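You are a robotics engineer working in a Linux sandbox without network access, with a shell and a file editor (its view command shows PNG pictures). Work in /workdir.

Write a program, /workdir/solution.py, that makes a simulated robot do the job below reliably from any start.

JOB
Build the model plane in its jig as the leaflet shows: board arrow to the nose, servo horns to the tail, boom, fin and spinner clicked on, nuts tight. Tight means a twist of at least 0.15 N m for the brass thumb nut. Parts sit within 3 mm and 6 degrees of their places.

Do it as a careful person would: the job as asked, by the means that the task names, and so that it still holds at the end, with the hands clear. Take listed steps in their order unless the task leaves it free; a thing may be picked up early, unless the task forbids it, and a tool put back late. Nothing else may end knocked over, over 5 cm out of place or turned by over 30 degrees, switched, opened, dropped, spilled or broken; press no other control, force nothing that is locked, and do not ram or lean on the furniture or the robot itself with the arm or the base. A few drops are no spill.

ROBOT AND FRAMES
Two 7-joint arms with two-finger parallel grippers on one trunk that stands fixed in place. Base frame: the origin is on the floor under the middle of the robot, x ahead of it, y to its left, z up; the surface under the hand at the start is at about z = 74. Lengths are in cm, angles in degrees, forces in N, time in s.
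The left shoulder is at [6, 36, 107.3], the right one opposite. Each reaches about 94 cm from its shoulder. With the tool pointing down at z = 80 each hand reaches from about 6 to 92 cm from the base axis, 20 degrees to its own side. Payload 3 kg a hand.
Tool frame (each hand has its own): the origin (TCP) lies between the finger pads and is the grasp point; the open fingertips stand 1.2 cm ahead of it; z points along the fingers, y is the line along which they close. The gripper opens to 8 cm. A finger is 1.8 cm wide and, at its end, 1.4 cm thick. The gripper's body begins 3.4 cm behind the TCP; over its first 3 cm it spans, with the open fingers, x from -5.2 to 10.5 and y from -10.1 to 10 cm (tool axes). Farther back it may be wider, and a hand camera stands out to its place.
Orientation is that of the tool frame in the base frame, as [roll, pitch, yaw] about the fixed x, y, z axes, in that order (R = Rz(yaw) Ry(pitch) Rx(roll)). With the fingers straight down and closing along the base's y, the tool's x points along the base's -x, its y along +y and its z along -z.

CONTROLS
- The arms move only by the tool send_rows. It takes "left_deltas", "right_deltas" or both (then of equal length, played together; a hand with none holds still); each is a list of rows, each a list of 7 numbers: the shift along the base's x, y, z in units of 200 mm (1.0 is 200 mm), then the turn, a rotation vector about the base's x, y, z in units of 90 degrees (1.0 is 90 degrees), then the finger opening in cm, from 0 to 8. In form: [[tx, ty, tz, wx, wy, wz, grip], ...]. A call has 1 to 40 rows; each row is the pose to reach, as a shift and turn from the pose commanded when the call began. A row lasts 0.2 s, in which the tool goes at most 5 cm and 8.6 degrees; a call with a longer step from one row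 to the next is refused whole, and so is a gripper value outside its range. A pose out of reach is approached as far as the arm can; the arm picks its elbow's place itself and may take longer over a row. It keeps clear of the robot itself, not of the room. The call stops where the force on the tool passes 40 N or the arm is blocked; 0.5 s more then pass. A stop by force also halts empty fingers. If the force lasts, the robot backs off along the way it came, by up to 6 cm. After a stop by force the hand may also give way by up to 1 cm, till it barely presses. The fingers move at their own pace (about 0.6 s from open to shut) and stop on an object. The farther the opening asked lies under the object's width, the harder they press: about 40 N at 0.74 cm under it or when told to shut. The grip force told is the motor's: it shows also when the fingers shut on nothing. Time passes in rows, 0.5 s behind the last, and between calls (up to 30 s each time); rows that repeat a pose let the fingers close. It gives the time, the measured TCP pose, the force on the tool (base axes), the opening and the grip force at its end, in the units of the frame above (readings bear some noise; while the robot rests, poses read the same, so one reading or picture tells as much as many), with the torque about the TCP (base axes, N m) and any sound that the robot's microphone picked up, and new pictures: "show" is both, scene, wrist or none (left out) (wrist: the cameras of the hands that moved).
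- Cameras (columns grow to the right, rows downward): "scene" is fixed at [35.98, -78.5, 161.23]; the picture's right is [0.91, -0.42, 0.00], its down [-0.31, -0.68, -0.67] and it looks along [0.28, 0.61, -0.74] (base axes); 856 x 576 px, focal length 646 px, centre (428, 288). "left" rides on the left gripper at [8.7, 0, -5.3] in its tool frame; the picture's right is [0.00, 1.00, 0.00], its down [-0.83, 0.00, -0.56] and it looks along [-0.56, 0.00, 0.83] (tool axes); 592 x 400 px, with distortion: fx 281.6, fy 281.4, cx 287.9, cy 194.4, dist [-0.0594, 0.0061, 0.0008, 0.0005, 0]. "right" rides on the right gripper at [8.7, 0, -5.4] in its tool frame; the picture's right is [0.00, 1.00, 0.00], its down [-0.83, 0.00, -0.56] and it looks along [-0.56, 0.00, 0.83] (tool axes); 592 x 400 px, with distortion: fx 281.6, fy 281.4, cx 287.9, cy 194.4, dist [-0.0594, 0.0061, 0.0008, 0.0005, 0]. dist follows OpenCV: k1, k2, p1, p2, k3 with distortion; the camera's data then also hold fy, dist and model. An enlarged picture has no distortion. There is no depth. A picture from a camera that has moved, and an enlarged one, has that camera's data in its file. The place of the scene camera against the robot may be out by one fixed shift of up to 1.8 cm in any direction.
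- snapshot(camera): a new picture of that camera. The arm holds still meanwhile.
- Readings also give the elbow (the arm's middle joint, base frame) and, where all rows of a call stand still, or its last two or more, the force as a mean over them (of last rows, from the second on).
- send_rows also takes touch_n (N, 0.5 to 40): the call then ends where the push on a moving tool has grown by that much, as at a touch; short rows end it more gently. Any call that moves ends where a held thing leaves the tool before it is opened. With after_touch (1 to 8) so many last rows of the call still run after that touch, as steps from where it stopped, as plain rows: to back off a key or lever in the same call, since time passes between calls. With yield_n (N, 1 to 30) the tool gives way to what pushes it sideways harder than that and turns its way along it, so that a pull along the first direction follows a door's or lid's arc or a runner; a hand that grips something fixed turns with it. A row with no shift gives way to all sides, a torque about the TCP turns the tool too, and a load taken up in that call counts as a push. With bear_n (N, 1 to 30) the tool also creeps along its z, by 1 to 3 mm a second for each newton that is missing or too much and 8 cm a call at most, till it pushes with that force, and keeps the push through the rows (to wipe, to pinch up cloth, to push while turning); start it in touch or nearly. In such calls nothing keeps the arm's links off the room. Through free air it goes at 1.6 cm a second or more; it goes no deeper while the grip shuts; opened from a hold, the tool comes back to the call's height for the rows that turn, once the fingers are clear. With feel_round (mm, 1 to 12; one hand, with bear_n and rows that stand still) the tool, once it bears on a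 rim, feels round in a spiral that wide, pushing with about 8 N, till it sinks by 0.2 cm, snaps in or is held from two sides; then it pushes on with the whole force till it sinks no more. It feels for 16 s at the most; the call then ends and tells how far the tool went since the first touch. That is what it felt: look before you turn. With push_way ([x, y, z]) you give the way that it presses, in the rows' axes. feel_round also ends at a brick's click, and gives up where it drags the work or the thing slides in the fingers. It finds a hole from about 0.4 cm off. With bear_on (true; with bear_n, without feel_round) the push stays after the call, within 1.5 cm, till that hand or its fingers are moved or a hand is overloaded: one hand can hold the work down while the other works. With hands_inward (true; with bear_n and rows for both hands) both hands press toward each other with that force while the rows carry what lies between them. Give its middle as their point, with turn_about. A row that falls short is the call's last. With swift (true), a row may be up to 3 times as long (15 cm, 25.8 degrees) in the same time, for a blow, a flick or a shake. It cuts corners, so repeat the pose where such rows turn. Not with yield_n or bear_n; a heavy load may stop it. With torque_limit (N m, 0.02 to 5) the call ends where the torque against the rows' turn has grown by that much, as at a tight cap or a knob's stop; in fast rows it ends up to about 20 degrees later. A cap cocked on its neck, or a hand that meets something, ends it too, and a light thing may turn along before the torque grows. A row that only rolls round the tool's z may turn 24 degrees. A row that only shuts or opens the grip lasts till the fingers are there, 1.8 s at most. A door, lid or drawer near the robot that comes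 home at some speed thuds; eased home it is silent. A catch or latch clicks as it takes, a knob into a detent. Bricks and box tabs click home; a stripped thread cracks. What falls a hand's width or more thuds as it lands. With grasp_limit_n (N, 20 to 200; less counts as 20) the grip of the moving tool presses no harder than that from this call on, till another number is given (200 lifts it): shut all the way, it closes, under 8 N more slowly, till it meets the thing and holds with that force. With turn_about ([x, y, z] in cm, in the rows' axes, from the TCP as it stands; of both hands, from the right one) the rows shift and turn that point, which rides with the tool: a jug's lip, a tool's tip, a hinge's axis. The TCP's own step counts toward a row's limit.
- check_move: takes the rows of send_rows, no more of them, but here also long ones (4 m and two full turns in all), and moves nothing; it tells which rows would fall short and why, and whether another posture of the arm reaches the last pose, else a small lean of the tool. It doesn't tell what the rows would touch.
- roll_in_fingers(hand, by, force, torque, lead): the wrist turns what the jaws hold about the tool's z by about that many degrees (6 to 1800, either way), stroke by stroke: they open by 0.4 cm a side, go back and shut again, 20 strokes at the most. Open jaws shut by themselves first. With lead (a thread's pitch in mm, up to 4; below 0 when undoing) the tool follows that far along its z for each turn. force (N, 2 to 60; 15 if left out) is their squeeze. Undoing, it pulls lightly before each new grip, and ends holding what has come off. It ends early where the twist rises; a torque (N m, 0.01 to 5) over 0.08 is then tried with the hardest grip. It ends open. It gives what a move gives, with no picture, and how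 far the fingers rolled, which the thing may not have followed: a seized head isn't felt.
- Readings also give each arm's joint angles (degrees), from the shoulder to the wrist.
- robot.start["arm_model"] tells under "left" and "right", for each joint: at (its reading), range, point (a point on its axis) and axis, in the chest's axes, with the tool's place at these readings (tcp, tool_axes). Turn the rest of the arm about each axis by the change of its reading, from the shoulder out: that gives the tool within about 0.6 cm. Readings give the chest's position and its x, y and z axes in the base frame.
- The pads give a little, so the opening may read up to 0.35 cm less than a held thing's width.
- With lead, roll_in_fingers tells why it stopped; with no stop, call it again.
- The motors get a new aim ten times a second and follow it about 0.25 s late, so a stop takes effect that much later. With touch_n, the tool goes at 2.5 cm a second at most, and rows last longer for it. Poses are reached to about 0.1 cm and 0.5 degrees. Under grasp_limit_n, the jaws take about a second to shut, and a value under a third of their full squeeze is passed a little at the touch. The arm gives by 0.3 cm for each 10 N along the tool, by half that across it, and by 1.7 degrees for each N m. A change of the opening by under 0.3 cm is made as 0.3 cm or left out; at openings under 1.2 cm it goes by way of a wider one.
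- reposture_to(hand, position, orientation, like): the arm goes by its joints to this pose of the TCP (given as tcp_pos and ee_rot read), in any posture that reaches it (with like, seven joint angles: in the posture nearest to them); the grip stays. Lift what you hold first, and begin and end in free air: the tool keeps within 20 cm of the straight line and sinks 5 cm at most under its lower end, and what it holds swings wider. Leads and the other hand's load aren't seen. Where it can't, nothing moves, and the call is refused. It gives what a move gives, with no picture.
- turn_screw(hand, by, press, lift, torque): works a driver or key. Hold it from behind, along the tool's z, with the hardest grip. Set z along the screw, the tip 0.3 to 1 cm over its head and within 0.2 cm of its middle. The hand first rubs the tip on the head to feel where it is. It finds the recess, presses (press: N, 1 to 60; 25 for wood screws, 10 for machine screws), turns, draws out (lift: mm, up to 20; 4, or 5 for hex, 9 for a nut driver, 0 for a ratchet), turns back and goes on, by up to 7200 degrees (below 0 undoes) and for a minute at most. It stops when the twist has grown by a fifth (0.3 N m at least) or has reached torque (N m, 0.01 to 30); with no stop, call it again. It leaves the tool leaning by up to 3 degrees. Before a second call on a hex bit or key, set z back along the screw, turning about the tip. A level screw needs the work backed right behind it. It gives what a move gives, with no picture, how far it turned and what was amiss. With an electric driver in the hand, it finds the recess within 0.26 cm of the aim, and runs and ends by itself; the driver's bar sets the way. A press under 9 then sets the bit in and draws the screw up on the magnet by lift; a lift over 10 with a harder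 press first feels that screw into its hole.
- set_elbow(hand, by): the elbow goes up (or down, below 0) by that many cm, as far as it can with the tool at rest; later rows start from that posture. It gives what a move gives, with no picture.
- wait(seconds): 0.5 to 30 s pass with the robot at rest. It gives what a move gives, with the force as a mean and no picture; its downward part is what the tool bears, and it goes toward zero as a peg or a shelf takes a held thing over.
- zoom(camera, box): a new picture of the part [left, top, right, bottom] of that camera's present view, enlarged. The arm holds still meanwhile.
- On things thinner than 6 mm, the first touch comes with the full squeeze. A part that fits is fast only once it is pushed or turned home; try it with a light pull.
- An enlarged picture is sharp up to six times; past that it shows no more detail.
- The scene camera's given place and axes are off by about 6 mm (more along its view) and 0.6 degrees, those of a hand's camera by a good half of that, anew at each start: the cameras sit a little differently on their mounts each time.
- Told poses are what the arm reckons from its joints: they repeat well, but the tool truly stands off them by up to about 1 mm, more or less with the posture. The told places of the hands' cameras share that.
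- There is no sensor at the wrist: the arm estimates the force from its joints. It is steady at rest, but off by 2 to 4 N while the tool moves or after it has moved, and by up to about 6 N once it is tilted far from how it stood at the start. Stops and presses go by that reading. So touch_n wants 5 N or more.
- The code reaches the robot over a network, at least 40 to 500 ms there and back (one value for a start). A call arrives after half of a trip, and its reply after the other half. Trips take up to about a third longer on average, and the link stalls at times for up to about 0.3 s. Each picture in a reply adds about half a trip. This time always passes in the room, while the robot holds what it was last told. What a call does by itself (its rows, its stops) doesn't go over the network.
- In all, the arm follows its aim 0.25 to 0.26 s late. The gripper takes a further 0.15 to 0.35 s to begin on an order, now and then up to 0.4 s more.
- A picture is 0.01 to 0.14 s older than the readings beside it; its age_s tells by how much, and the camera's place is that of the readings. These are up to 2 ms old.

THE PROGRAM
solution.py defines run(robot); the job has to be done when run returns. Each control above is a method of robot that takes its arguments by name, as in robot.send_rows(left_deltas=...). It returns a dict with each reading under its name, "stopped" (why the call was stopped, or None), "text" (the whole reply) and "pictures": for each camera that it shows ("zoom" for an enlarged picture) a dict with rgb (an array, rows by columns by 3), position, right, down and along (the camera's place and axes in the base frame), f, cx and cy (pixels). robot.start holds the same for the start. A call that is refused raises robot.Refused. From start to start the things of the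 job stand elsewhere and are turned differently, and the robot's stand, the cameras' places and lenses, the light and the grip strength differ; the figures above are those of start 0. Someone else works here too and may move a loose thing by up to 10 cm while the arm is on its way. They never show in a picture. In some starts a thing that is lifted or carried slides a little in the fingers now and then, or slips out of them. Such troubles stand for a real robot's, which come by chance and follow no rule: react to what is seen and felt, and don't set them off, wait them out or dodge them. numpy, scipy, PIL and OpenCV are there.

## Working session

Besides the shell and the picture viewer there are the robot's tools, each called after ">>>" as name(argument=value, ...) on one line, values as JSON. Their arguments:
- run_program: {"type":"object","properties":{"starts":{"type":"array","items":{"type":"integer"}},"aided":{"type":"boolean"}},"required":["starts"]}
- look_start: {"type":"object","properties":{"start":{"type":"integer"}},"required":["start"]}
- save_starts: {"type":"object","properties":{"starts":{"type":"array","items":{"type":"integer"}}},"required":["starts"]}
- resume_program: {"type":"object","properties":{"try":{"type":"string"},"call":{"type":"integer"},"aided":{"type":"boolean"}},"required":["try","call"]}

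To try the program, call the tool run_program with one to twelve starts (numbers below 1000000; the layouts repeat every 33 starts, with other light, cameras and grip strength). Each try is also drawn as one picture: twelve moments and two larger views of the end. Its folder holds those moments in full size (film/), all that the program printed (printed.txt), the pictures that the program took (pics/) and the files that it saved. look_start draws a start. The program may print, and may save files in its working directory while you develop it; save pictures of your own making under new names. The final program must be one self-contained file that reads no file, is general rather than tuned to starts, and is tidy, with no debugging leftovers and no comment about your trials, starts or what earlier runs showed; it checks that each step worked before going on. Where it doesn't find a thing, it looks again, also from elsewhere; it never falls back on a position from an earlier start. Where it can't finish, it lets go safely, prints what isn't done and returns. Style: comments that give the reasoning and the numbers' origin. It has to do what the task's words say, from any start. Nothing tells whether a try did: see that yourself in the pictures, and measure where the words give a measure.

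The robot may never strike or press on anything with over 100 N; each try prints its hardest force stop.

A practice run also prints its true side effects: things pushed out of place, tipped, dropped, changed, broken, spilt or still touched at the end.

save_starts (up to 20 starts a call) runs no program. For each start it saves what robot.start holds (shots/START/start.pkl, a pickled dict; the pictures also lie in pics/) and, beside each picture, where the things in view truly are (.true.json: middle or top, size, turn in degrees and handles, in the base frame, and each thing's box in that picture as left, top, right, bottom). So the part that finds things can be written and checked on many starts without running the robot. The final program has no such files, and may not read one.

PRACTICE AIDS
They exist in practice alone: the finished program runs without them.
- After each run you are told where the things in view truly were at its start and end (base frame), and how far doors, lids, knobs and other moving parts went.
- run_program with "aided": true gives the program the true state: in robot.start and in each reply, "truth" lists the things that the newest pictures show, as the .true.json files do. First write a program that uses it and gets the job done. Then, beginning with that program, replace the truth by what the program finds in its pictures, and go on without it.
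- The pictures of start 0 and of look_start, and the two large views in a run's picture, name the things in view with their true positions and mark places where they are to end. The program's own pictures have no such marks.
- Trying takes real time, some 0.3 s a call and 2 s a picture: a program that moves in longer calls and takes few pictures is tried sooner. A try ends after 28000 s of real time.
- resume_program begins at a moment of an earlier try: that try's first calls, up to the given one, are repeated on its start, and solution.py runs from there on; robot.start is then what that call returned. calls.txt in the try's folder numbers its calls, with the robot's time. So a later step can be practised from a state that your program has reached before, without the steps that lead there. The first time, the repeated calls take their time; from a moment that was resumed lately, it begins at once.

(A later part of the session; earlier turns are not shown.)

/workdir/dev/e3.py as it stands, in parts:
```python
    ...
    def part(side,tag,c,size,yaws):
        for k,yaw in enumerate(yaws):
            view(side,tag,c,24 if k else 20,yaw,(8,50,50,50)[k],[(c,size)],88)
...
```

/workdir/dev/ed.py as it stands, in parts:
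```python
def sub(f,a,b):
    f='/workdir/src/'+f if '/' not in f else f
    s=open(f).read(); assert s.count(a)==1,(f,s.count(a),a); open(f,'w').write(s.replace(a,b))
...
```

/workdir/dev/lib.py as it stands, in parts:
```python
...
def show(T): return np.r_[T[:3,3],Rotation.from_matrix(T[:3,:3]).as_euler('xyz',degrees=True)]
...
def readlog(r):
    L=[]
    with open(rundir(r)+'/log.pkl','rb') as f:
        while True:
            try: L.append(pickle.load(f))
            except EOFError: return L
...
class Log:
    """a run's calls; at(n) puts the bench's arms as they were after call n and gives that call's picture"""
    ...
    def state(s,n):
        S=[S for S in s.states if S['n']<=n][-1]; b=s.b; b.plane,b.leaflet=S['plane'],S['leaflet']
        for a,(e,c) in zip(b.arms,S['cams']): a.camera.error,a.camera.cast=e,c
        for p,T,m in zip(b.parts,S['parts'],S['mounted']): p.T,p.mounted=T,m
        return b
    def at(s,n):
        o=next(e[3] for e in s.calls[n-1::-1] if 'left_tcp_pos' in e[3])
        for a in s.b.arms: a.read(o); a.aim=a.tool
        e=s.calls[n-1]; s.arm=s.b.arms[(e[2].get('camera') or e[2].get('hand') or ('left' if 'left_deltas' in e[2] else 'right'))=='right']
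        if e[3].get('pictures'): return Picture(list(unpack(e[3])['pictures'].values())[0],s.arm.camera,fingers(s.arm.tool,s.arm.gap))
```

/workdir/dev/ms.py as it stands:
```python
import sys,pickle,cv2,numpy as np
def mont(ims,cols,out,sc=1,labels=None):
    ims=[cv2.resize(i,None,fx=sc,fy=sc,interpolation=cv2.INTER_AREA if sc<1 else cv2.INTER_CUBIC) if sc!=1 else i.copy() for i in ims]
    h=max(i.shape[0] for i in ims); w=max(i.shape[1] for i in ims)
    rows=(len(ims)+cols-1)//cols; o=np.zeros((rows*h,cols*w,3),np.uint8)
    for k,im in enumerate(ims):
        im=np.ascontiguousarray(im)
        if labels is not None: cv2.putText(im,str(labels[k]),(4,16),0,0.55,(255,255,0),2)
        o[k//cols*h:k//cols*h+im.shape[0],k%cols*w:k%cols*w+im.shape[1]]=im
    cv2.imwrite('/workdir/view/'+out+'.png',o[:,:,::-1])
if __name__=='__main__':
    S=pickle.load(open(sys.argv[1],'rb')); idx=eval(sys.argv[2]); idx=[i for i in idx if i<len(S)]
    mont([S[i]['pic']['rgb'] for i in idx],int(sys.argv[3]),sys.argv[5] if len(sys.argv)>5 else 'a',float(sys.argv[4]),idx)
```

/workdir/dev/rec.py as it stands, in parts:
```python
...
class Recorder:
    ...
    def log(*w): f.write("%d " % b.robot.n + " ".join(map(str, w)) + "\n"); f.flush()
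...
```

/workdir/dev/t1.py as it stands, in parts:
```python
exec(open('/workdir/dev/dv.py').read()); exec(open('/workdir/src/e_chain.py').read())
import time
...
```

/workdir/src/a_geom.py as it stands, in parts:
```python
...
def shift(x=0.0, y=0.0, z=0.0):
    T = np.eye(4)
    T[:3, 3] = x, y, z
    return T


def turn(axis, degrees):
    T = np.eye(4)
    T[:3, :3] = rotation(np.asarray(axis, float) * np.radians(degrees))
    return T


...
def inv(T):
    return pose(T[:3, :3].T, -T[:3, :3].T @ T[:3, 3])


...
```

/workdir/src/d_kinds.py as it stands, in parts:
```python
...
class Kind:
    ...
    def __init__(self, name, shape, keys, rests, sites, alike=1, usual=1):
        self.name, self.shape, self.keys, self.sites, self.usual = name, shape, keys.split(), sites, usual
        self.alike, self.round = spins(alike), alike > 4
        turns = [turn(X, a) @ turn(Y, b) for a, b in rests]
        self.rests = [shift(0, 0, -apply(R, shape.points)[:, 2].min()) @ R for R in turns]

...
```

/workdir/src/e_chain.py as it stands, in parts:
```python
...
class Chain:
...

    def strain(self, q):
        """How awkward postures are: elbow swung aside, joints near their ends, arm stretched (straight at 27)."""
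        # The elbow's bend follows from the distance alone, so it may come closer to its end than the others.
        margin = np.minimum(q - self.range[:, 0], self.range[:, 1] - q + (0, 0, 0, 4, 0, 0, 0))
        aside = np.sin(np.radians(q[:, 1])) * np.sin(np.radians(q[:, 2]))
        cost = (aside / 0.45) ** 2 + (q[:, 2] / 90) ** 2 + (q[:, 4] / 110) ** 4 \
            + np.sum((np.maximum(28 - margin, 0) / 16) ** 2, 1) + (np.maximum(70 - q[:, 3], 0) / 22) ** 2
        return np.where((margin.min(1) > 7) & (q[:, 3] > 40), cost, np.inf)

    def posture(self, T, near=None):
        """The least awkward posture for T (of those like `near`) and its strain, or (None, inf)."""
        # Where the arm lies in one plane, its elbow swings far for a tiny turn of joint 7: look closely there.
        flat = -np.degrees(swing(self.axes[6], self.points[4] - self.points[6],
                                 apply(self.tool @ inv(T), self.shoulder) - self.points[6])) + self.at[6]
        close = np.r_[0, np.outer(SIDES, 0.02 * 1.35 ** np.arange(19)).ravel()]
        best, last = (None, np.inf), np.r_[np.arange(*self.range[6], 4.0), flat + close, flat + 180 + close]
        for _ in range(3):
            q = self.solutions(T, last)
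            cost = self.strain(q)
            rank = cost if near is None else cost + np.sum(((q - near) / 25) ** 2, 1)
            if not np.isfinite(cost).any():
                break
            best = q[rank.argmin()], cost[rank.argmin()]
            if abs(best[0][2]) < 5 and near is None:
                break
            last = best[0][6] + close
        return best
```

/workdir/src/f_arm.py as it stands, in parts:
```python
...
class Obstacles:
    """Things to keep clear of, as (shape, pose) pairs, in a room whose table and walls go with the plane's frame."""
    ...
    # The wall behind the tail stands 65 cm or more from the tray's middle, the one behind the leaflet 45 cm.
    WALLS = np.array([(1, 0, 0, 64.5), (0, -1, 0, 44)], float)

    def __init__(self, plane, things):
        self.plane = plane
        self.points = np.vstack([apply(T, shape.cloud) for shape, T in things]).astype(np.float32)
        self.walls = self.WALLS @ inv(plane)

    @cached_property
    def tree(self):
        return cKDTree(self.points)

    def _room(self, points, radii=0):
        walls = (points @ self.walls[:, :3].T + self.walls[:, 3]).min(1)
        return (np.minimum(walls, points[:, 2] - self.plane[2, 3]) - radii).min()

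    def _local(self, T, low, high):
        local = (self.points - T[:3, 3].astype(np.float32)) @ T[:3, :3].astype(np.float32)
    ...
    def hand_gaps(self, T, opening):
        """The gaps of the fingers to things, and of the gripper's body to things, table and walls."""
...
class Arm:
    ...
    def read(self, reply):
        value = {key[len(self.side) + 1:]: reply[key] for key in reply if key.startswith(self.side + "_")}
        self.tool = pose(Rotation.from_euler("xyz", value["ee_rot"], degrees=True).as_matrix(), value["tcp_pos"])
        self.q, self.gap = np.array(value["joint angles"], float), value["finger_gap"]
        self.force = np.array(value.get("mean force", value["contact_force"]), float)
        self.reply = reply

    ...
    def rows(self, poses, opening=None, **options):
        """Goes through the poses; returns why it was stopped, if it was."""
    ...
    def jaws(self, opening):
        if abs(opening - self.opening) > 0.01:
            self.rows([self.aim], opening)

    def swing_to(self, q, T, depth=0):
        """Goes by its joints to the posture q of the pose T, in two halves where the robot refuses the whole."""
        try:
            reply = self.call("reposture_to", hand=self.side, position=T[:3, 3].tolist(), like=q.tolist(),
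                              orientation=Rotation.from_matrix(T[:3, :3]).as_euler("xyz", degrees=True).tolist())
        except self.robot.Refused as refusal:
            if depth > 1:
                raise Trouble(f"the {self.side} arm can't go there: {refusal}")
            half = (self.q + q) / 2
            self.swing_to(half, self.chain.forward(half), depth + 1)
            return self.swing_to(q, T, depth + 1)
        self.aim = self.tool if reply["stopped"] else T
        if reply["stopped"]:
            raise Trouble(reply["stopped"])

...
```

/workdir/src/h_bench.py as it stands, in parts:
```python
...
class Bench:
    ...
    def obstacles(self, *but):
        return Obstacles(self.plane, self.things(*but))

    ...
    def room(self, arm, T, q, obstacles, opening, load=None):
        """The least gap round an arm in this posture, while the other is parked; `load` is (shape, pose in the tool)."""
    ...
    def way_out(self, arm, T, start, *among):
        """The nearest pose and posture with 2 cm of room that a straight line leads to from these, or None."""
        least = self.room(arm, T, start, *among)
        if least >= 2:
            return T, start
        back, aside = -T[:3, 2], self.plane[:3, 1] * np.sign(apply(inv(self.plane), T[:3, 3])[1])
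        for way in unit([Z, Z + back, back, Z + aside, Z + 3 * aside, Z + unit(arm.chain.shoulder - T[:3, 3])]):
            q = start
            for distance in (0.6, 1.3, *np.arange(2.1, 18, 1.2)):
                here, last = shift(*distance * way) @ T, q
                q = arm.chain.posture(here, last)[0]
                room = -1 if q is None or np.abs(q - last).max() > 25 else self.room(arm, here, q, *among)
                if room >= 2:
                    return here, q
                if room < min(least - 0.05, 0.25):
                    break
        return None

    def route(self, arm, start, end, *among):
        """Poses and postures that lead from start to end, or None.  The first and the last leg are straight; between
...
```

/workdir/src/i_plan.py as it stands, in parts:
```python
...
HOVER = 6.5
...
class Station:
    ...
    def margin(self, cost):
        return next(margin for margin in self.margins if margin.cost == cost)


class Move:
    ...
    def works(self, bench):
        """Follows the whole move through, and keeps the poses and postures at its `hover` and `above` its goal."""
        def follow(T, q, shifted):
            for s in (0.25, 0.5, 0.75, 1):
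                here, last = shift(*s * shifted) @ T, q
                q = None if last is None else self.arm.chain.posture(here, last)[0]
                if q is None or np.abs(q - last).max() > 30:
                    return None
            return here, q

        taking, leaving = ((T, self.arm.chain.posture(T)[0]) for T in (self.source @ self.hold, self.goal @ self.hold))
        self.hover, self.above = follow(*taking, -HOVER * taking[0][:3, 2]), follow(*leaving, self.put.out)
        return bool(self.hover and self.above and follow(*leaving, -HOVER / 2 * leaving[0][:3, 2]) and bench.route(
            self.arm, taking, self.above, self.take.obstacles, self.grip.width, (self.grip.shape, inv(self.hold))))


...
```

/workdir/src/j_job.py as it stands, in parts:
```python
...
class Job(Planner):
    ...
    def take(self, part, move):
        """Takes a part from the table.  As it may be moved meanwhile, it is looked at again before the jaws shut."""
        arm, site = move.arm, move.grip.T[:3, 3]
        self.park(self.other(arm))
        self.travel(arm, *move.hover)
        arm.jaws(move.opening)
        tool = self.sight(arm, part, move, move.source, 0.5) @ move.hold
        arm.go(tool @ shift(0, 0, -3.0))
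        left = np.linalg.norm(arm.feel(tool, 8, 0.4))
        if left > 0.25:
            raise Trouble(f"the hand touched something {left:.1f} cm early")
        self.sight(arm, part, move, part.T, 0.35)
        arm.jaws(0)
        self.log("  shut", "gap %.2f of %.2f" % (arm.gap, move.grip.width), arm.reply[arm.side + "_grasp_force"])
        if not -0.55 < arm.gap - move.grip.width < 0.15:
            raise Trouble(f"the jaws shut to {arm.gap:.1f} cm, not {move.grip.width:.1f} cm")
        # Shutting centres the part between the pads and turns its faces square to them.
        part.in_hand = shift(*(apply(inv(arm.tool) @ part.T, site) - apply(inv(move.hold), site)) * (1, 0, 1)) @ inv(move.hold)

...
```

```bash
cd /workdir && cat > dev/k1.py <<'E'
exec(open('/workdir/dev/lib.py').read())
g=Log('026_start0'); b=g.state(432)
P=[g.at(n) for n in (423,424,425,431,432)]
mont([p.rgb for p in P],3,'a',.85)
g.at(432); arm=b.arms[0]; ob=b.obstacles()
print(show(inv(b.plane)@arm.tool), arm.q, arm.gap)
print(ob.hand_gaps(arm.tool,arm.gap), b.room(arm,arm.tool,arm.q,ob,arm.gap))
for d in range(0,12):
  for way in (Z,-arm.tool[:3,2]):
    T=shift(*d*way)@arm.tool; q,s=arm.chain.posture(T,arm.q); print(d,way,np.round(ob.hand_gaps(T,arm.gap),2),q,s, end=' | ')
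  print()
E
python dev/k1.py
```

```text
Traceback (most recent call last):
  File "/workdir/dev/k1.py", line 4, in <module>
    mont([p.rgb for p in P],3,'a',.85)
          ^^^^^
AttributeError: 'NoneType' object has no attribute 'rgb'
```

View /workdir/view/a.png

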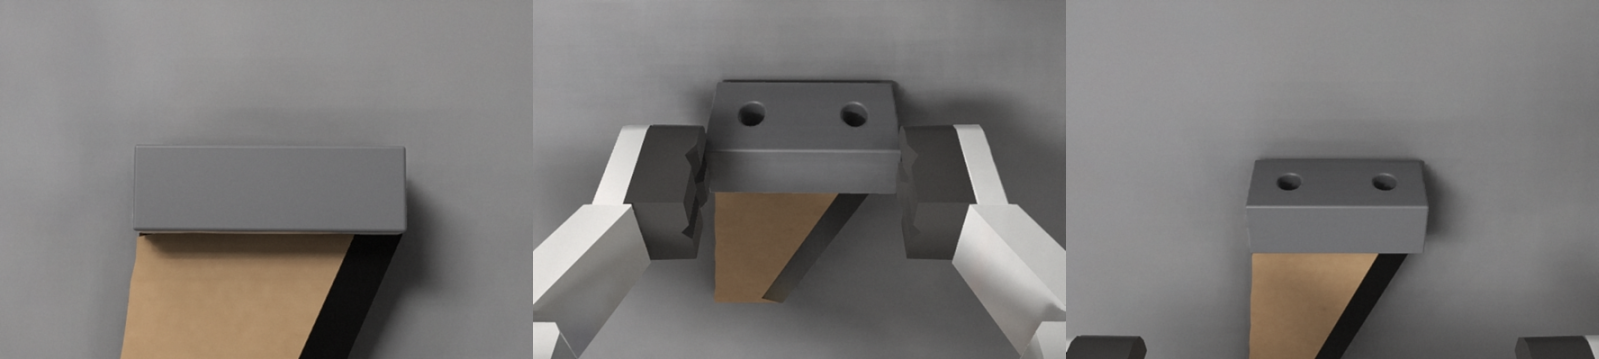

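```bash
cd /workdir && sed -i 's/P=\[g.at(n) for n in (423,424,425,431,432)\]/P=[p for p in (g.at(n) for n in range(420,433)) if p]/' dev/k1.py && python dev/k1.py
```

```text
[-28.98   3.81  13.21 178.8   51.6   89.61] [   8.9   75.4    5.8   27.7    6.7  127.3 -165.3] 5.14
(np.float64(1.6925149440765381), np.float64(2.5)) 1.6925149440765381
0 [0. 0. 1.] [1.69 2.5 ] None inf | 0 [0.78 0.02 0.62] [1.69 2.5 ] None inf | 
1 [0. 0. 1.] [1.7 2.5] None inf | 1 [0.78 0.02 0.62] [2.31 2.5 ] None inf | 
2 [0. 0. 1.] [1.7 2.5] None inf | 2 [0.78 0.02 0.62] [2.5 2.5] None inf | 
3 [0. 0. 1.] [1.73 2.5 ] None inf | 3 [0.78 0.02 0.62] [2.5 2.5] None inf | 
4 [0. 0. 1.] [1.77 2.5 ] None inf | 4 [0.78 0.02 0.62] [2.5 2.5] None inf | 
5 [0. 0. 1.] [1.98 2.5 ] None inf | 5 [0.78 0.02 0.62] [2.5 2.5] None inf | 
6 [0. 0. 1.] [2.5 2.5] None inf | 6 [0.78 0.02 0.62] [2.5 2.5] None inf | 
7 [0. 0. 1.] [2.5 2.5] None inf | 7 [0.78 0.02 0.62] [2.5 2.5] None inf | 
8 [0. 0. 1.] [2.5 2.5] None inf | 8 [0.78 0.02 0.62] [2.5 2.5] None inf | 
9 [0. 0. 1.] [2.5 2.5] None inf | 9 [0.78 0.02 0.62] [2.5 2.5] None inf | 
10 [0. 0. 1.] [2.5 2.5] None inf | 10 [0.78 0.02 0.62] [2.5 2.5] None inf | 
11 [0. 0. 1.] [2.5 2.5] None inf | 11 [0.78 0.02 0.62] [2.5 2.5] None inf | 
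```

View /workdir/view/a.png

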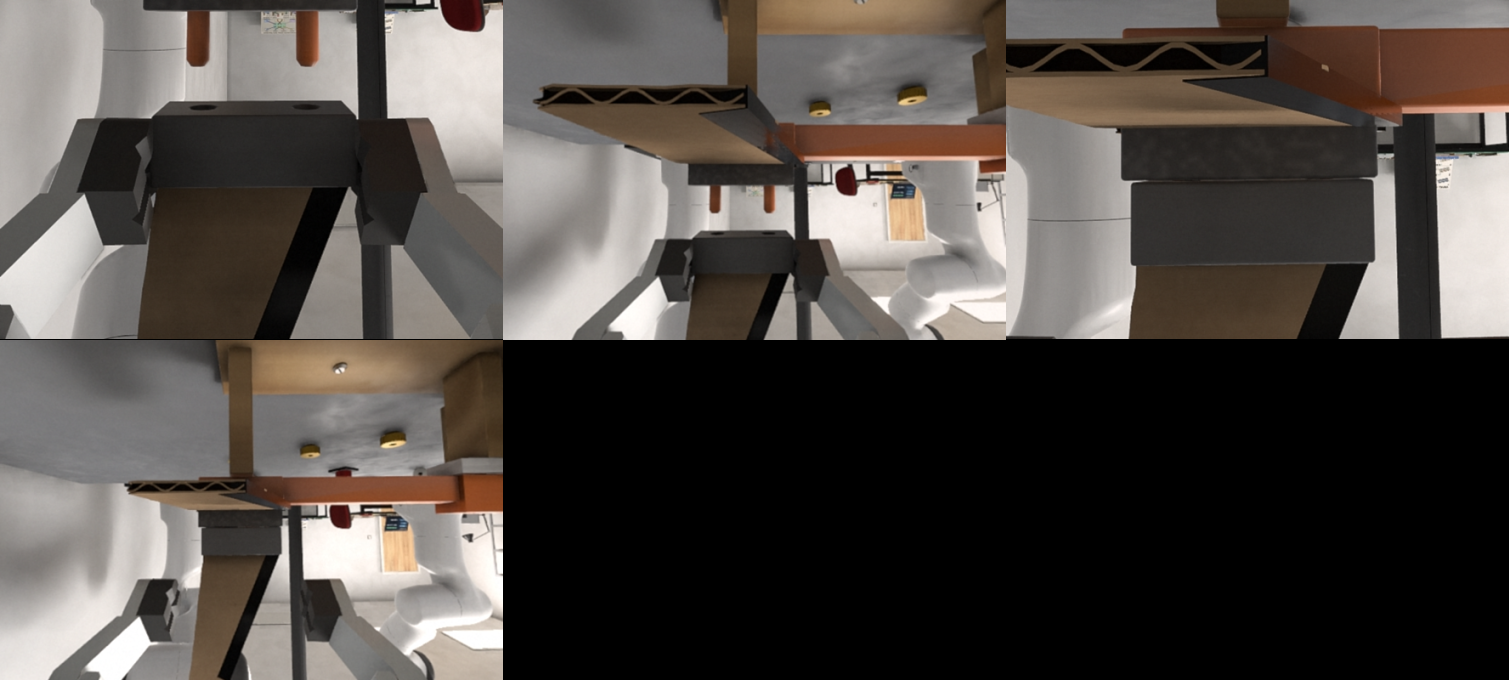

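```bash
cd /workdir && cat dev/ed.py && python - <<'E'
exec(open('dev/ed.py').read())
sub('src/e_chain.py','''    def strain(self, q):
        """How awkward postures are: elbow swung aside, joints near their ends, arm stretched (straight at 27)."""''','''    def strain(self, q, reserve):
        """How awkward postures are: elbow swung aside, joints near their ends, arm stretched (straight at 27).
        Those with less than `reserve` degrees left in a joint are ruled out."""''')
sub('src/e_chain.py','np.where((margin.min(1) > 7) & (q[:, 3] > 40), cost, np.inf)','np.where((margin.min(1) > reserve) & (q[:, 3] > 26 + 2 * reserve), cost, np.inf)')
sub('src/e_chain.py','def posture(self, T, near=None):','def posture(self, T, near=None, reserve=7):')
sub('src/e_chain.py','cost = self.strain(q)','cost = self.strain(q, reserve)')
sub('src/h_bench.py','q = arm.chain.posture(here, last)[0]\n                room','q = arm.chain.posture(here, last, 1)[0]\n                room')
sub('src/f_arm.py','''    def swing_to(''','''    def shut(self, newtons):
        self.rows([self.aim] * 2, 0, grasp_limit_n=newtons)

    def swing_to(''')
sub('src/j_job.py','arm.jaws(0)','arm.shut(part.kind.squeeze)')
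sub('src/d_kinds.py','''        turns = [turn(X, a)''','''        # Cardboard buckles under the jaws' full force; 20 N is the least that they can be limited to.
        self.squeeze = 20 if any(solid.paint == "card" for solid in shape.solids) else 200
        turns = [turn(X, a)''')
sub('src/i_plan.py','''        return bool(self.hover and self.above and follow(*leaving, -HOVER / 2 * leaving[0][:3, 2]) and bench.route(
            self.arm, taking, self.above, self.take.obstacles, self.grip.width, (self.grip.shape, inv(self.hold))))''','''        drawn_back = follow(*leaving, -HOVER / 2 * leaving[0][:3, 2])
        return bool(self.hover and self.above and drawn_back
                    and bench.way_out(self.arm, *drawn_back, self.put.obstacles.beside(self.grip.shape, self.goal), self.release)
                    and bench.route(self.arm, taking, self.above, self.take.obstacles, self.grip.width,
                                    (self.grip.shape, inv(self.hold))))''')
sub('src/f_arm.py','''        self.plane = plane
        self.points''','''        self.plane, self.things = plane, things
        self.points''')
sub('src/f_arm.py','''    @cached_property
    def tree(self):''','''    def beside(self, shape, T):
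        """These obstacles and one more."""
        return Obstacles(self.plane, [*self.things, (shape, T)])

    @cached_property
    def tree(self):''')
E
python dev/resume.py 026 406
```

```text
def sub(f,a,b):
    f='/workdir/src/'+f if '/' not in f else f
    s=open(f).read(); assert s.count(a)==1,(f,s.count(a),a); open(f,'w').write(s.replace(a,b))
def between(f,a,z,b):
    "replace from the start of a up to (not including) z"
    f='/workdir/src/'+f if '/' not in f else f
    s=open(f).read(); assert s.count(a)==1,(f,s.count(a),a); i=s.index(a); j=s.index(z,i+len(a)) if z else len(s); open(f,'w').write(s[:i]+b+s[j:])
2034 lines
```

>>> resume_program(try="runs/026_start0", call=406)

```text
start 0: the program ran to its end; ended at 1459 s after 228 calls; force stops 0; side effects: none; picture: runs/029_start0/film.png
truly, at the start (base frame, cm): yellow battery middle [73.1, 44.2, 75.1], turned 67.0 degrees; purple receiver middle [49.3, 9.9, 74.9], turned 133.0 degrees; tail servo middle [44.5, 18.1, 75.8], turned 86.0 degrees; tail servo middle [56.6, 8.2, 75.8], turned -89.0 degrees; blue spacer middle [41.4, 38.0, 74.6], turned 119.0 degrees; blue spacer middle [55.4, 16.9, 74.6], turned -92.0 degrees; blue spacer middle [62.1, 27.9, 74.6], turned -93.0 degrees; blue spacer middle [76.4, 3.4, 74.6], turned 18.0 degrees; controller board middle [71.4, -16.9, 74.5], turned 46.0 degrees; cardboard tailplane middle [51.5, 30.3, 74.6], turned -92.0 degrees; green-tipped wing middle [60.5, -47.7, 75.5], turned 29.0 degrees; red-tipped wing middle [79.5, -40.8, 75.5], turned -157.0 degrees; wing bridge middle [82.0, -24.0, 74.4], turned 7.0 degrees; red motor middle [47.4, -1.9, 76.7], turned 107.0 degrees; small propeller middle [85.0, 30.2, 74.5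], turned -151.0 degrees; tail boom middle [67.9, 11.5, 75.9], turned -88.0 degrees
truly, at the end (base frame, cm): yellow battery middle [62.0, -17.7, 82.0], turned 90.0 degrees; purple receiver middle [62.0, 1.9, 81.8], turned 90.0 degrees; tail servo middle [63.7, -2.4, 82.7], turned -90.0 degrees; tail servo middle [60.3, -2.4, 82.7], turned -90.0 degrees; blue spacer middle [60.2, -6.7, 81.5], turned -40.0 degrees; blue spacer middle [60.2, -10.3, 81.5], turned 66.0 degrees; blue spacer middle [63.8, -6.7, 81.5], turned -72.0 degrees; controller board middle [62.0, -8.5, 82.7], turned -90.0 degrees; cardboard tailplane middle [61.9, 20.3, 83.4], turned -90.0 degrees; green-tipped wing middle [50.2, -9.6, 82.9], turned -90.0 degrees; red-tipped wing middle [73.8, -9.5, 82.9], turned -90.0 degrees; wing bridge middle [62.0, -12.5, 84.8], turned 90.0 degrees; red motor middle [62.0, -24.2, 82.8], turned 90.0 degrees; small propeller middle [62.0, -25.4, 82.7], turned 179.0 degrees; tail boom middle [61.9, 13.6, 83.3], turned -90.0 degrees; cardboard fin middle [61.9, 20.7, 88.2], turned -89.0 degrees
634 calls, sim 1459 s, real 768 s
```

```bash
cd /workdir && cat runs/029_start0/log.txt | cut -c1-420
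```

```text
407 fin mount l c2.9 w4.4+1.2/0.7 +46>-50 h[0.   1.21 1.19]
414   sight 0.72/328 [ 0.19  0.06 -0.03] [-0.    0.01 -0.36]
418   sight 0.63/736 [ 0.   -0.03  0.  ] [ 0.06 -0.1   0.06]
419   shut gap 4.26 of 4.40 17.0
426   hold 0.77 0.76/644 [0.06 0.04 0.03] [ 0.46 -0.89  0.32] [0.06 0.06 0.03] [ 0.81 -0.89  0.75]
426   base 0.85/412 [0.06 0.08 0.13] [0.28 0.53 0.3 ] [0.27 0.02 0.04]
428   in left 0.01 of 0.65 [ 1.7  0.6 -0.6]  1
432   base 0.82/418 [0.01 0.11 0.08] [ 0.18 -0.07  0.66] [0.32 0.06 0.08]
432   seat 0.81/600 [-0.01  0.02  0.18] [-0.54  0.04  0.29]
432 red-tipped wing mount r c0.8 w1.8+1.2/0.7 -0>+0 h[-0.   0.   3.2]
438   sight 0.75/646 [ 0.01  0.02 -0.03] [0.05 0.03 0.07]
442   sight 0.55/683 [-0.11 -0.04 -0.  ] [ 0.11 -0.01  0.08]
443   shut gap 1.76 of 1.80 19.7
449   hold 0.63 0.62/850 [-0.14 -0.04  0.15] [0.3  0.53 0.04] [-0.16 -0.05  0.17] [0.37 0.55 0.1 ]
449   base 0.71/562 [0.02 0.04 0.04] [-0.07  0.01 -0.11] [0.08 0.19 0.23]
451   in left -0.00 of 4.84 [0.3 0.3 1.6]  0
455   base 0.71/604 [0.01 0.05 0.03] [ 0.04  0.1  -0.08] [0.04 0.09 0.13]
455   seat 0.66/965 [ 0.04 -0.    0.02] [ 0.07 -0.58  0.16]
455 green-tipped wing mount r c0.4 w4.8+1.2/0.7 +0>+0 h[ 0.   -0.17  2.25]
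460   sight 0.73/439 [ 0.04  0.05 -0.03] [-0.01  0.    0.27]
464   sight 0.62/502 [ 0.06 -0.04 -0.  ] [-0.06  0.1   0.03]
465   shut gap 4.66 of 4.80 16.9
471   hold 0.60 0.67/701 [-0.19  0.06  0.05] [-0.02 -0.67  0.19] [-0.31  0.04  0.13] [ 0.18 -0.91  0.12]
471   base 0.77/337 [0.07 0.01 0.03] [-0.05  0.19 -0.  ] [0.14 0.15 0.15]
473   in left 4.69 of 4.84 [-0.3  0.2  0.7] stopped in row 5 (right hand): the force on the tool changed 0
474   on left -0.09 [-0.03 -0.13  0.09] [ 1.1  -0.55  7.17] 0 stopped in row 3 (right hand): it sank and bears again, or is held from two sides; the commanded pose is now the measured one
478   base 0.74/436 [ 0.02 -0.05  0.03] [0.02 0.21 0.02] [0.12 0.03 0.12]
478   seat 0.71/733 [ 0.1   0.14 -0.18] [0.33 0.02 0.18]
478 bridge mount r c3.6 w2.6+0.6/0.7 +20>+20 h[0.   1.48 1.56]
484   sight 0.97/414 [ 0.06 -0.09 -0.03] [0.05 0.01 0.1 ]
488   sight 0.92/511 [-0.01  0.02 -0.05] [0.11 0.01 0.01]
489   shut gap 2.50 of 2.60 39.8
495   hold 0.87 0.87/446 [-0.02 -0.02  0.1 ] [-0.08 -0.3  -0.24] [-0.02 -0.02  0.1 ] [-0.22 -0.33 -0.29]
495   base 0.73/544 [ 0.01 -0.05  0.01] [-0.01  0.21  0.01] [0.08 0.09 0.13]
497   in left 0.05 of 1.84 [0.  0.5 0.1]  0
501   base 0.72/672 [ 0.03 -0.04  0.02] [-0.01  0.16 -0.02] [0.06 0.04 0.15]
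501   seat 0.90/447 [ 0.01  0.   -0.02] [-0.19  0.64 -0.04]
501 thumb nut mount l c0.0 w2.4+1.2/0.7 +0>-0 h[-0.   0.   1.4]
506   sight 0.18/478 [0.02 0.12 0.  ] [0.   0.01 3.75]
506   TROUBLE it isn't where it was
510 thumb nut          merit 0.56 0.96/0.82 0.95/0.66 0.94/0.48 0.95/0.43 0.92/0.51 [ 45.42  11.53  73.94  -0.01   0.02 165.66]
510 thumb nut mount l c0.0 w2.4+1.2/0.7 -0>-0 h[-0.   0.   1.4]
512   sight 0.79/473 [ 0.04 -0.04  0.02] [-0.    0.06 -0.65]
515   sight 0.85/431 [-0.01  0.02  0.06] [ 0.01  0.08 -1.89]
516   shut gap 2.27 of 2.40 39.6
522   hold 0.79 0.79/538 [-0.02 -0.02 -0.03] [ 0.3   0.24 -0.06] [-0.02 -0.02 -0.03] [ 0.31  0.24 -0.06]
522   base 0.77/439 [ 0.04 -0.05  0.03] [ 0.2   0.2  -0.04] [0.12 0.06 0.12]
524   in left 0.63 of 1.05 [-1.3  1.4  0.6] stopped in row 6 (left hand): the force on the tool changed  1
525   roll [-0.19  0.02 -0.26] 3.58 fingers rolled: 1140.0 / strokes: 7
526   roll [-0.02  0.03 -0.15] 3.48 fingers rolled: 900.0 / strokes: 6
527   roll [-0.04  0.   -0.03] 3.5 fingers rolled: 125.0 / strokes: 3 / stopped: the twist at the wrist rose to the torque asked for
531   base 0.93/200 [0.01 0.05 0.01] [-0.1  -0.01 -0.17] [0.26 0.11 0.46]
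531   seat 0.74/760 [-0.01  0.1   0.15] [0.42 0.32 0.2 ]
531 thumb nut mount r c1.5 w2.4+0.6/0.7 -0>+0 h[-0.    0.    1.35]
535   sight 0.83/469 [ 0.1  -0.05  0.02] [0.04 0.04 2.88]
538   sight 0.82/430 [0.02 0.   0.03] [0.04 0.08 0.81]
539   shut gap 2.27 of 2.40 39.8
545   hold 0.80 0.81/535 [ 0.08  0.02 -0.01] [-0.58  0.11  0.02] [ 0.1   0.02 -0.02] [-0.61  0.14  0.  ]
545   base 0.78/388 [-0.07 -0.03  0.03] [-0.02 -0.06 -0.26] [0.15 0.04 0.14]
547   in left 0.64 of 1.05 [ 1.3 -1.4  0.9] stopped in row 8 (right hand): the force on the tool changed 0
548   roll [ 0.06 -0.06 -0.26] 3.59 fingers rolled: 1170.0 / strokes: 7
549   roll [ 0.03 -0.03 -0.2 ] 3.48 fingers rolled: 900.0 / strokes: 6
550   roll [-0.01  0.02 -0.02] 3.5 fingers rolled: 132.0 / strokes: 3 / stopped: the twist at the wrist rose to the torque asked for
554   base 0.95/198 [-0.01 -0.    0.07] [ 0.1  -0.03 -0.15] [0.51 1.2  0.83]
554   seat 0.67/753 [ 0.01 -0.04  0.07] [-0.73  0.14  0.86]
554 motor mount r c1.6 w2.8+1.2/0.7 +40>-50 h[-0.21  0.    2.58]
560   sight 0.74/538 [-0.03 -0.07 -0.04] [-0.04  0.11  0.17]
563   sight 0.74/537 [ 0.03  0.01 -0.02] [-0.01 -0.01 -0.05]
564   shut gap 2.70 of 2.80 39.9
571   hold 0.75 0.76/722 [0.11 0.   0.05] [-0.11  0.07 -0.24] [0.12 0.   0.05] [-0.11  0.06 -0.25]
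571   base 0.79/541 [-0.04 -0.04  0.05] [ 0.07  0.09 -0.18] [0.02 0.17 0.04]
573   in left 0.04 of 3.10 [-0.6 -0.5 -1.1]  0
577   base 0.80/436 [-0.03 -0.04  0.08] [ 0.58  0.08 -0.1 ] [0.02 0.19 0.04]
577   seat 0.74/813 [ 0.01  0.04 -0.04] [ 0.06 -0.85 -0.16]
577 propeller mount r c2.4 w1.5+1.2/0.7 +40>-49 h[0.19 0.   1.69]
584   sight 0.77/480 [-0.03 -0.16  0.02] [-0.   -0.   -0.46]
588   sight 0.65/528 [-0.01  0.03 -0.04] [ 0.02 -0.01  0.02]
589   shut gap 1.38 of 1.50 40.0
596   hold 0.86 0.85/480 [-0.04 -0.05  0.05] [-0.23  0.8  -0.18] [-0.07 -0.05  0.07] [-0.2   1.05 -0.14]
596   base 0.73/58 [-0.02 -0.2  -0.02] [0.25 0.04 0.31] [0.04 0.94 0.1 ]
598   in left 0.01 of 1.58 [-0.6 -1.5 -1.2]  0
602   base 0.72/370 [-0.02 -0.05  0.01] [0.57 0.19 0.44] [0.02 0.46 0.04]
602   seat 0.80/478 [0.06 0.   0.69] [ 0.08 -0.34 -1.28]
602 spinner mount r c2.3 w2.2+1.2/0.2 +33>+41 h[0.81 0.   0.04]
609   sight 0.83/318 [ 0.22 -0.16  0.01] [ 3.52 -3.51 -1.96]
609   TROUBLE it has moved a little
609 spinner mount r c2.2 w2.2+1.2/0.2 +28>+41 h[0.81 0.   0.04]
613   sight 0.91/212 [-0.    0.01  0.03] [0.45 0.46 0.14]
616   sight 0.93/203 [-0.02 -0.02 -0.06] [3.98 0.08 0.97]
617   shut gap 2.09 of 2.20 40.9
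624   hold 0.93 0.93/232 [ 0.05 -0.02  0.05] [-0.14 -1.06  0.21] [ 0.08 -0.02  0.03] [-0.08 -1.7   0.18]
624   base 0.51/114 [-0.02 -0.04 -0.03] [-0.27  0.05  0.  ] [0.03 0.18 0.46]
626   in left 0.10 of 1.13 [ 0.  -1.4 -0.8]  0
627   press 14 [ 0.03  0.13 -0.03] [ 0.03 -9.67  0.06] 
628   press 22 [-0.01  0.09  0.  ] [ -0.55 -18.66   3.16] heard: snap
632   base 0.67/161 [ 0.02  0.07 -0.1 ] [0.93 0.01 0.26] [0.07 0.07 0.55]
632   seat 0.95/273 [-0.05 -0.    0.04] [-0.35  0.23 -1.84]
```

View /workdir/runs/029_start0/film.png

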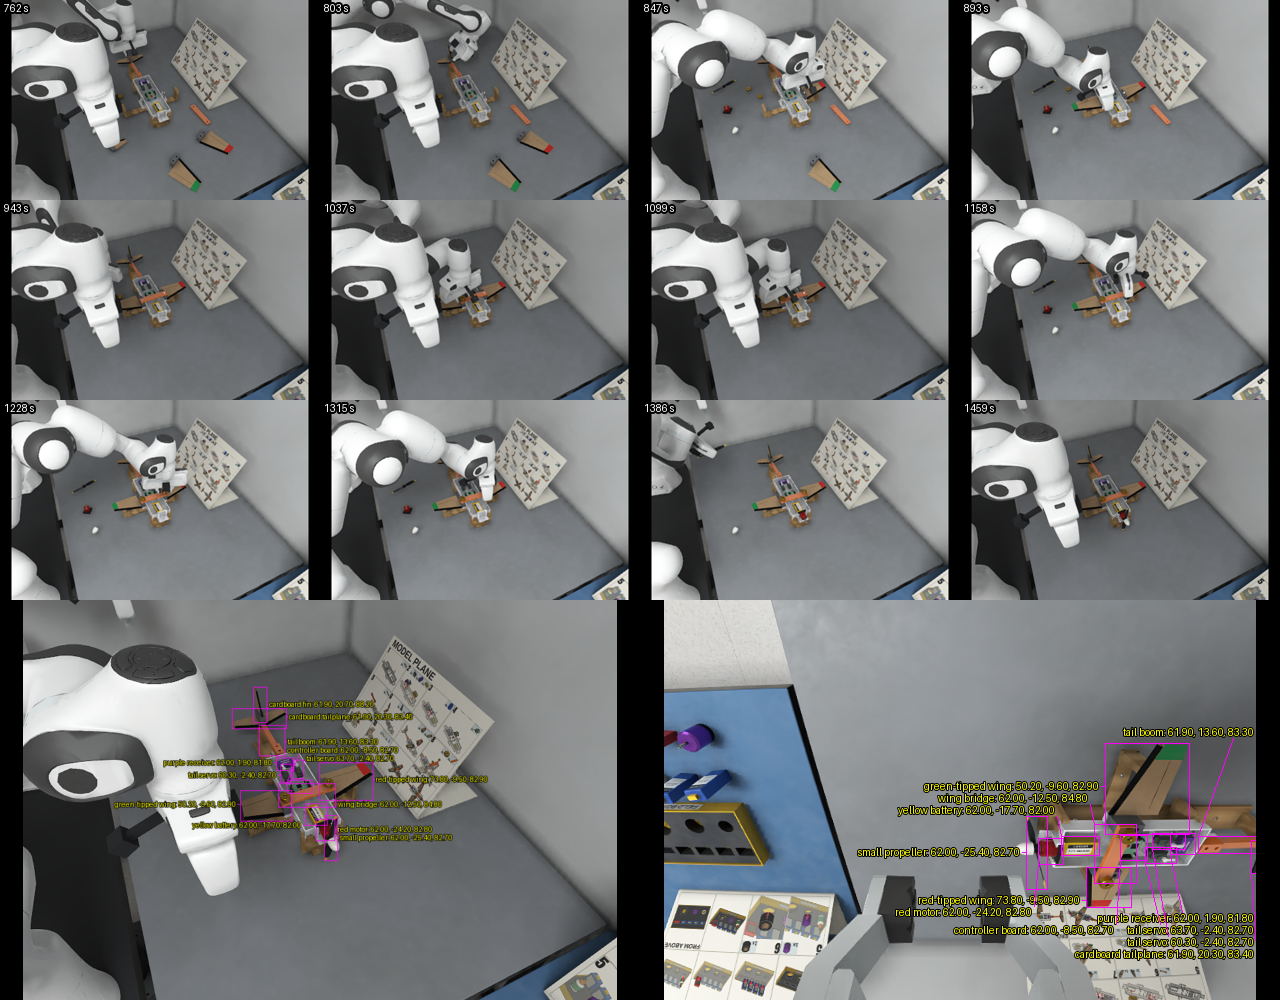

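```bash
cd /workdir && cp -r src bak/src_$(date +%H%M) && cat > dev/k2.py <<'E'
exec(open('/workdir/dev/lib.py').read())
for d in sorted(glob.glob('/workdir/runs/*')):
    if not os.path.exists(d+'/log.pkl'): continue
    try: L=[e for e in readlog(d) if e[0]=='call']
    except Exception as x: print(d,x); continue
    for i,e in enumerate(L):
        s=(e[3].get('stopped') or '') if isinstance(e[3],dict) else ''
        if 'left the tool' in s or 'thud' in str(e[3].get('heard')):
            print(os.path.basename(d),i+1,e[1],s[:90],e[3].get('heard'))
            for f in L[max(i-4,0):i+1]:
                o=f[3]
                if 'left_tcp_pos' in o: print('    ',f[1],o.get('t'),o['left_tcp_pos'],o['left_finger_gap'],o['right_tcp_pos'],o['right_finger_gap'])
E
python dev/k2.py; cat runs/029_start0/calls.txt | tail -5
```

```text
019_start0 66 reposture_to stopped (left hand): the held thing left the tool; the commanded pose is now the measured  thud
     send_rows 116.4 [44.61, 18.59, 76.35] 2.47 [36.01, -40.01, 112.02] 8.0
     send_rows 118.0 [44.61, 18.6, 76.36] 1.27 [36.01, -40.01, 112.02] 8.0
     send_rows 119.5 [44.56, 18.66, 78.46] 1.27 [36.0, -40.01, 112.03] 8.0
     reposture_to 121.5 [44.53, 18.64, 89.96] 1.27 [36.03, -39.99, 112.02] 8.0
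     reposture_to 123.2 [45.59, 18.02, 90.2] 0.0 [36.02, -40.04, 112.0] 8.0
021_start0 460 reposture_to stopped (left hand): the held thing left the tool; the commanded pose is now the measured  thud
     send_rows 735.8 [63.82, -6.53, 85.6] 1.04 [35.98, -40.01, 111.99] 8.0
     send_rows 737.8 [63.83, -6.53, 84.91] 1.04 [35.98, -40.01, 111.99] 8.0
     send_rows 739.4 [63.76, -6.58, 86.13] 1.04 [35.98, -40.01, 111.98] 8.0
     send_rows 740.6 [63.74, -6.55, 87.43] 1.04 [35.98, -40.01, 111.99] 8.0
     reposture_to 744.4 [75.98, 2.72, 86.02] 0.0 [36.0, -39.97, 111.99] 8.0
021_start0 501 reposture_to stopped (left hand): the held thing left the tool; the commanded pose is now the measured  thud
     send_rows 806.4 [59.88, -10.31, 84.67] 1.1 [35.98, -40.01, 111.99] 8.0
     send_rows 807.9 [59.84, -10.16, 85.71] 1.1 [35.98, -40.01, 111.99] 8.0
     send_rows 809.2 [59.87, -10.15, 87.11] 1.1 [35.98, -40.01, 111.99] 8.0
     reposture_to 810.6 [59.89, -10.26, 89.97] 1.1 [35.97, -40.0, 111.99] 8.0
     reposture_to 815.0 [63.26, 24.27, 90.12] 0.0 [35.96, -39.92, 112.02] 8.0
630 1452.2 s send_rows
631 1452.6 s zoom
632 1453.2 s zoom
633 1455.6 s send_rows
634 1458.7 s reposture_to
```

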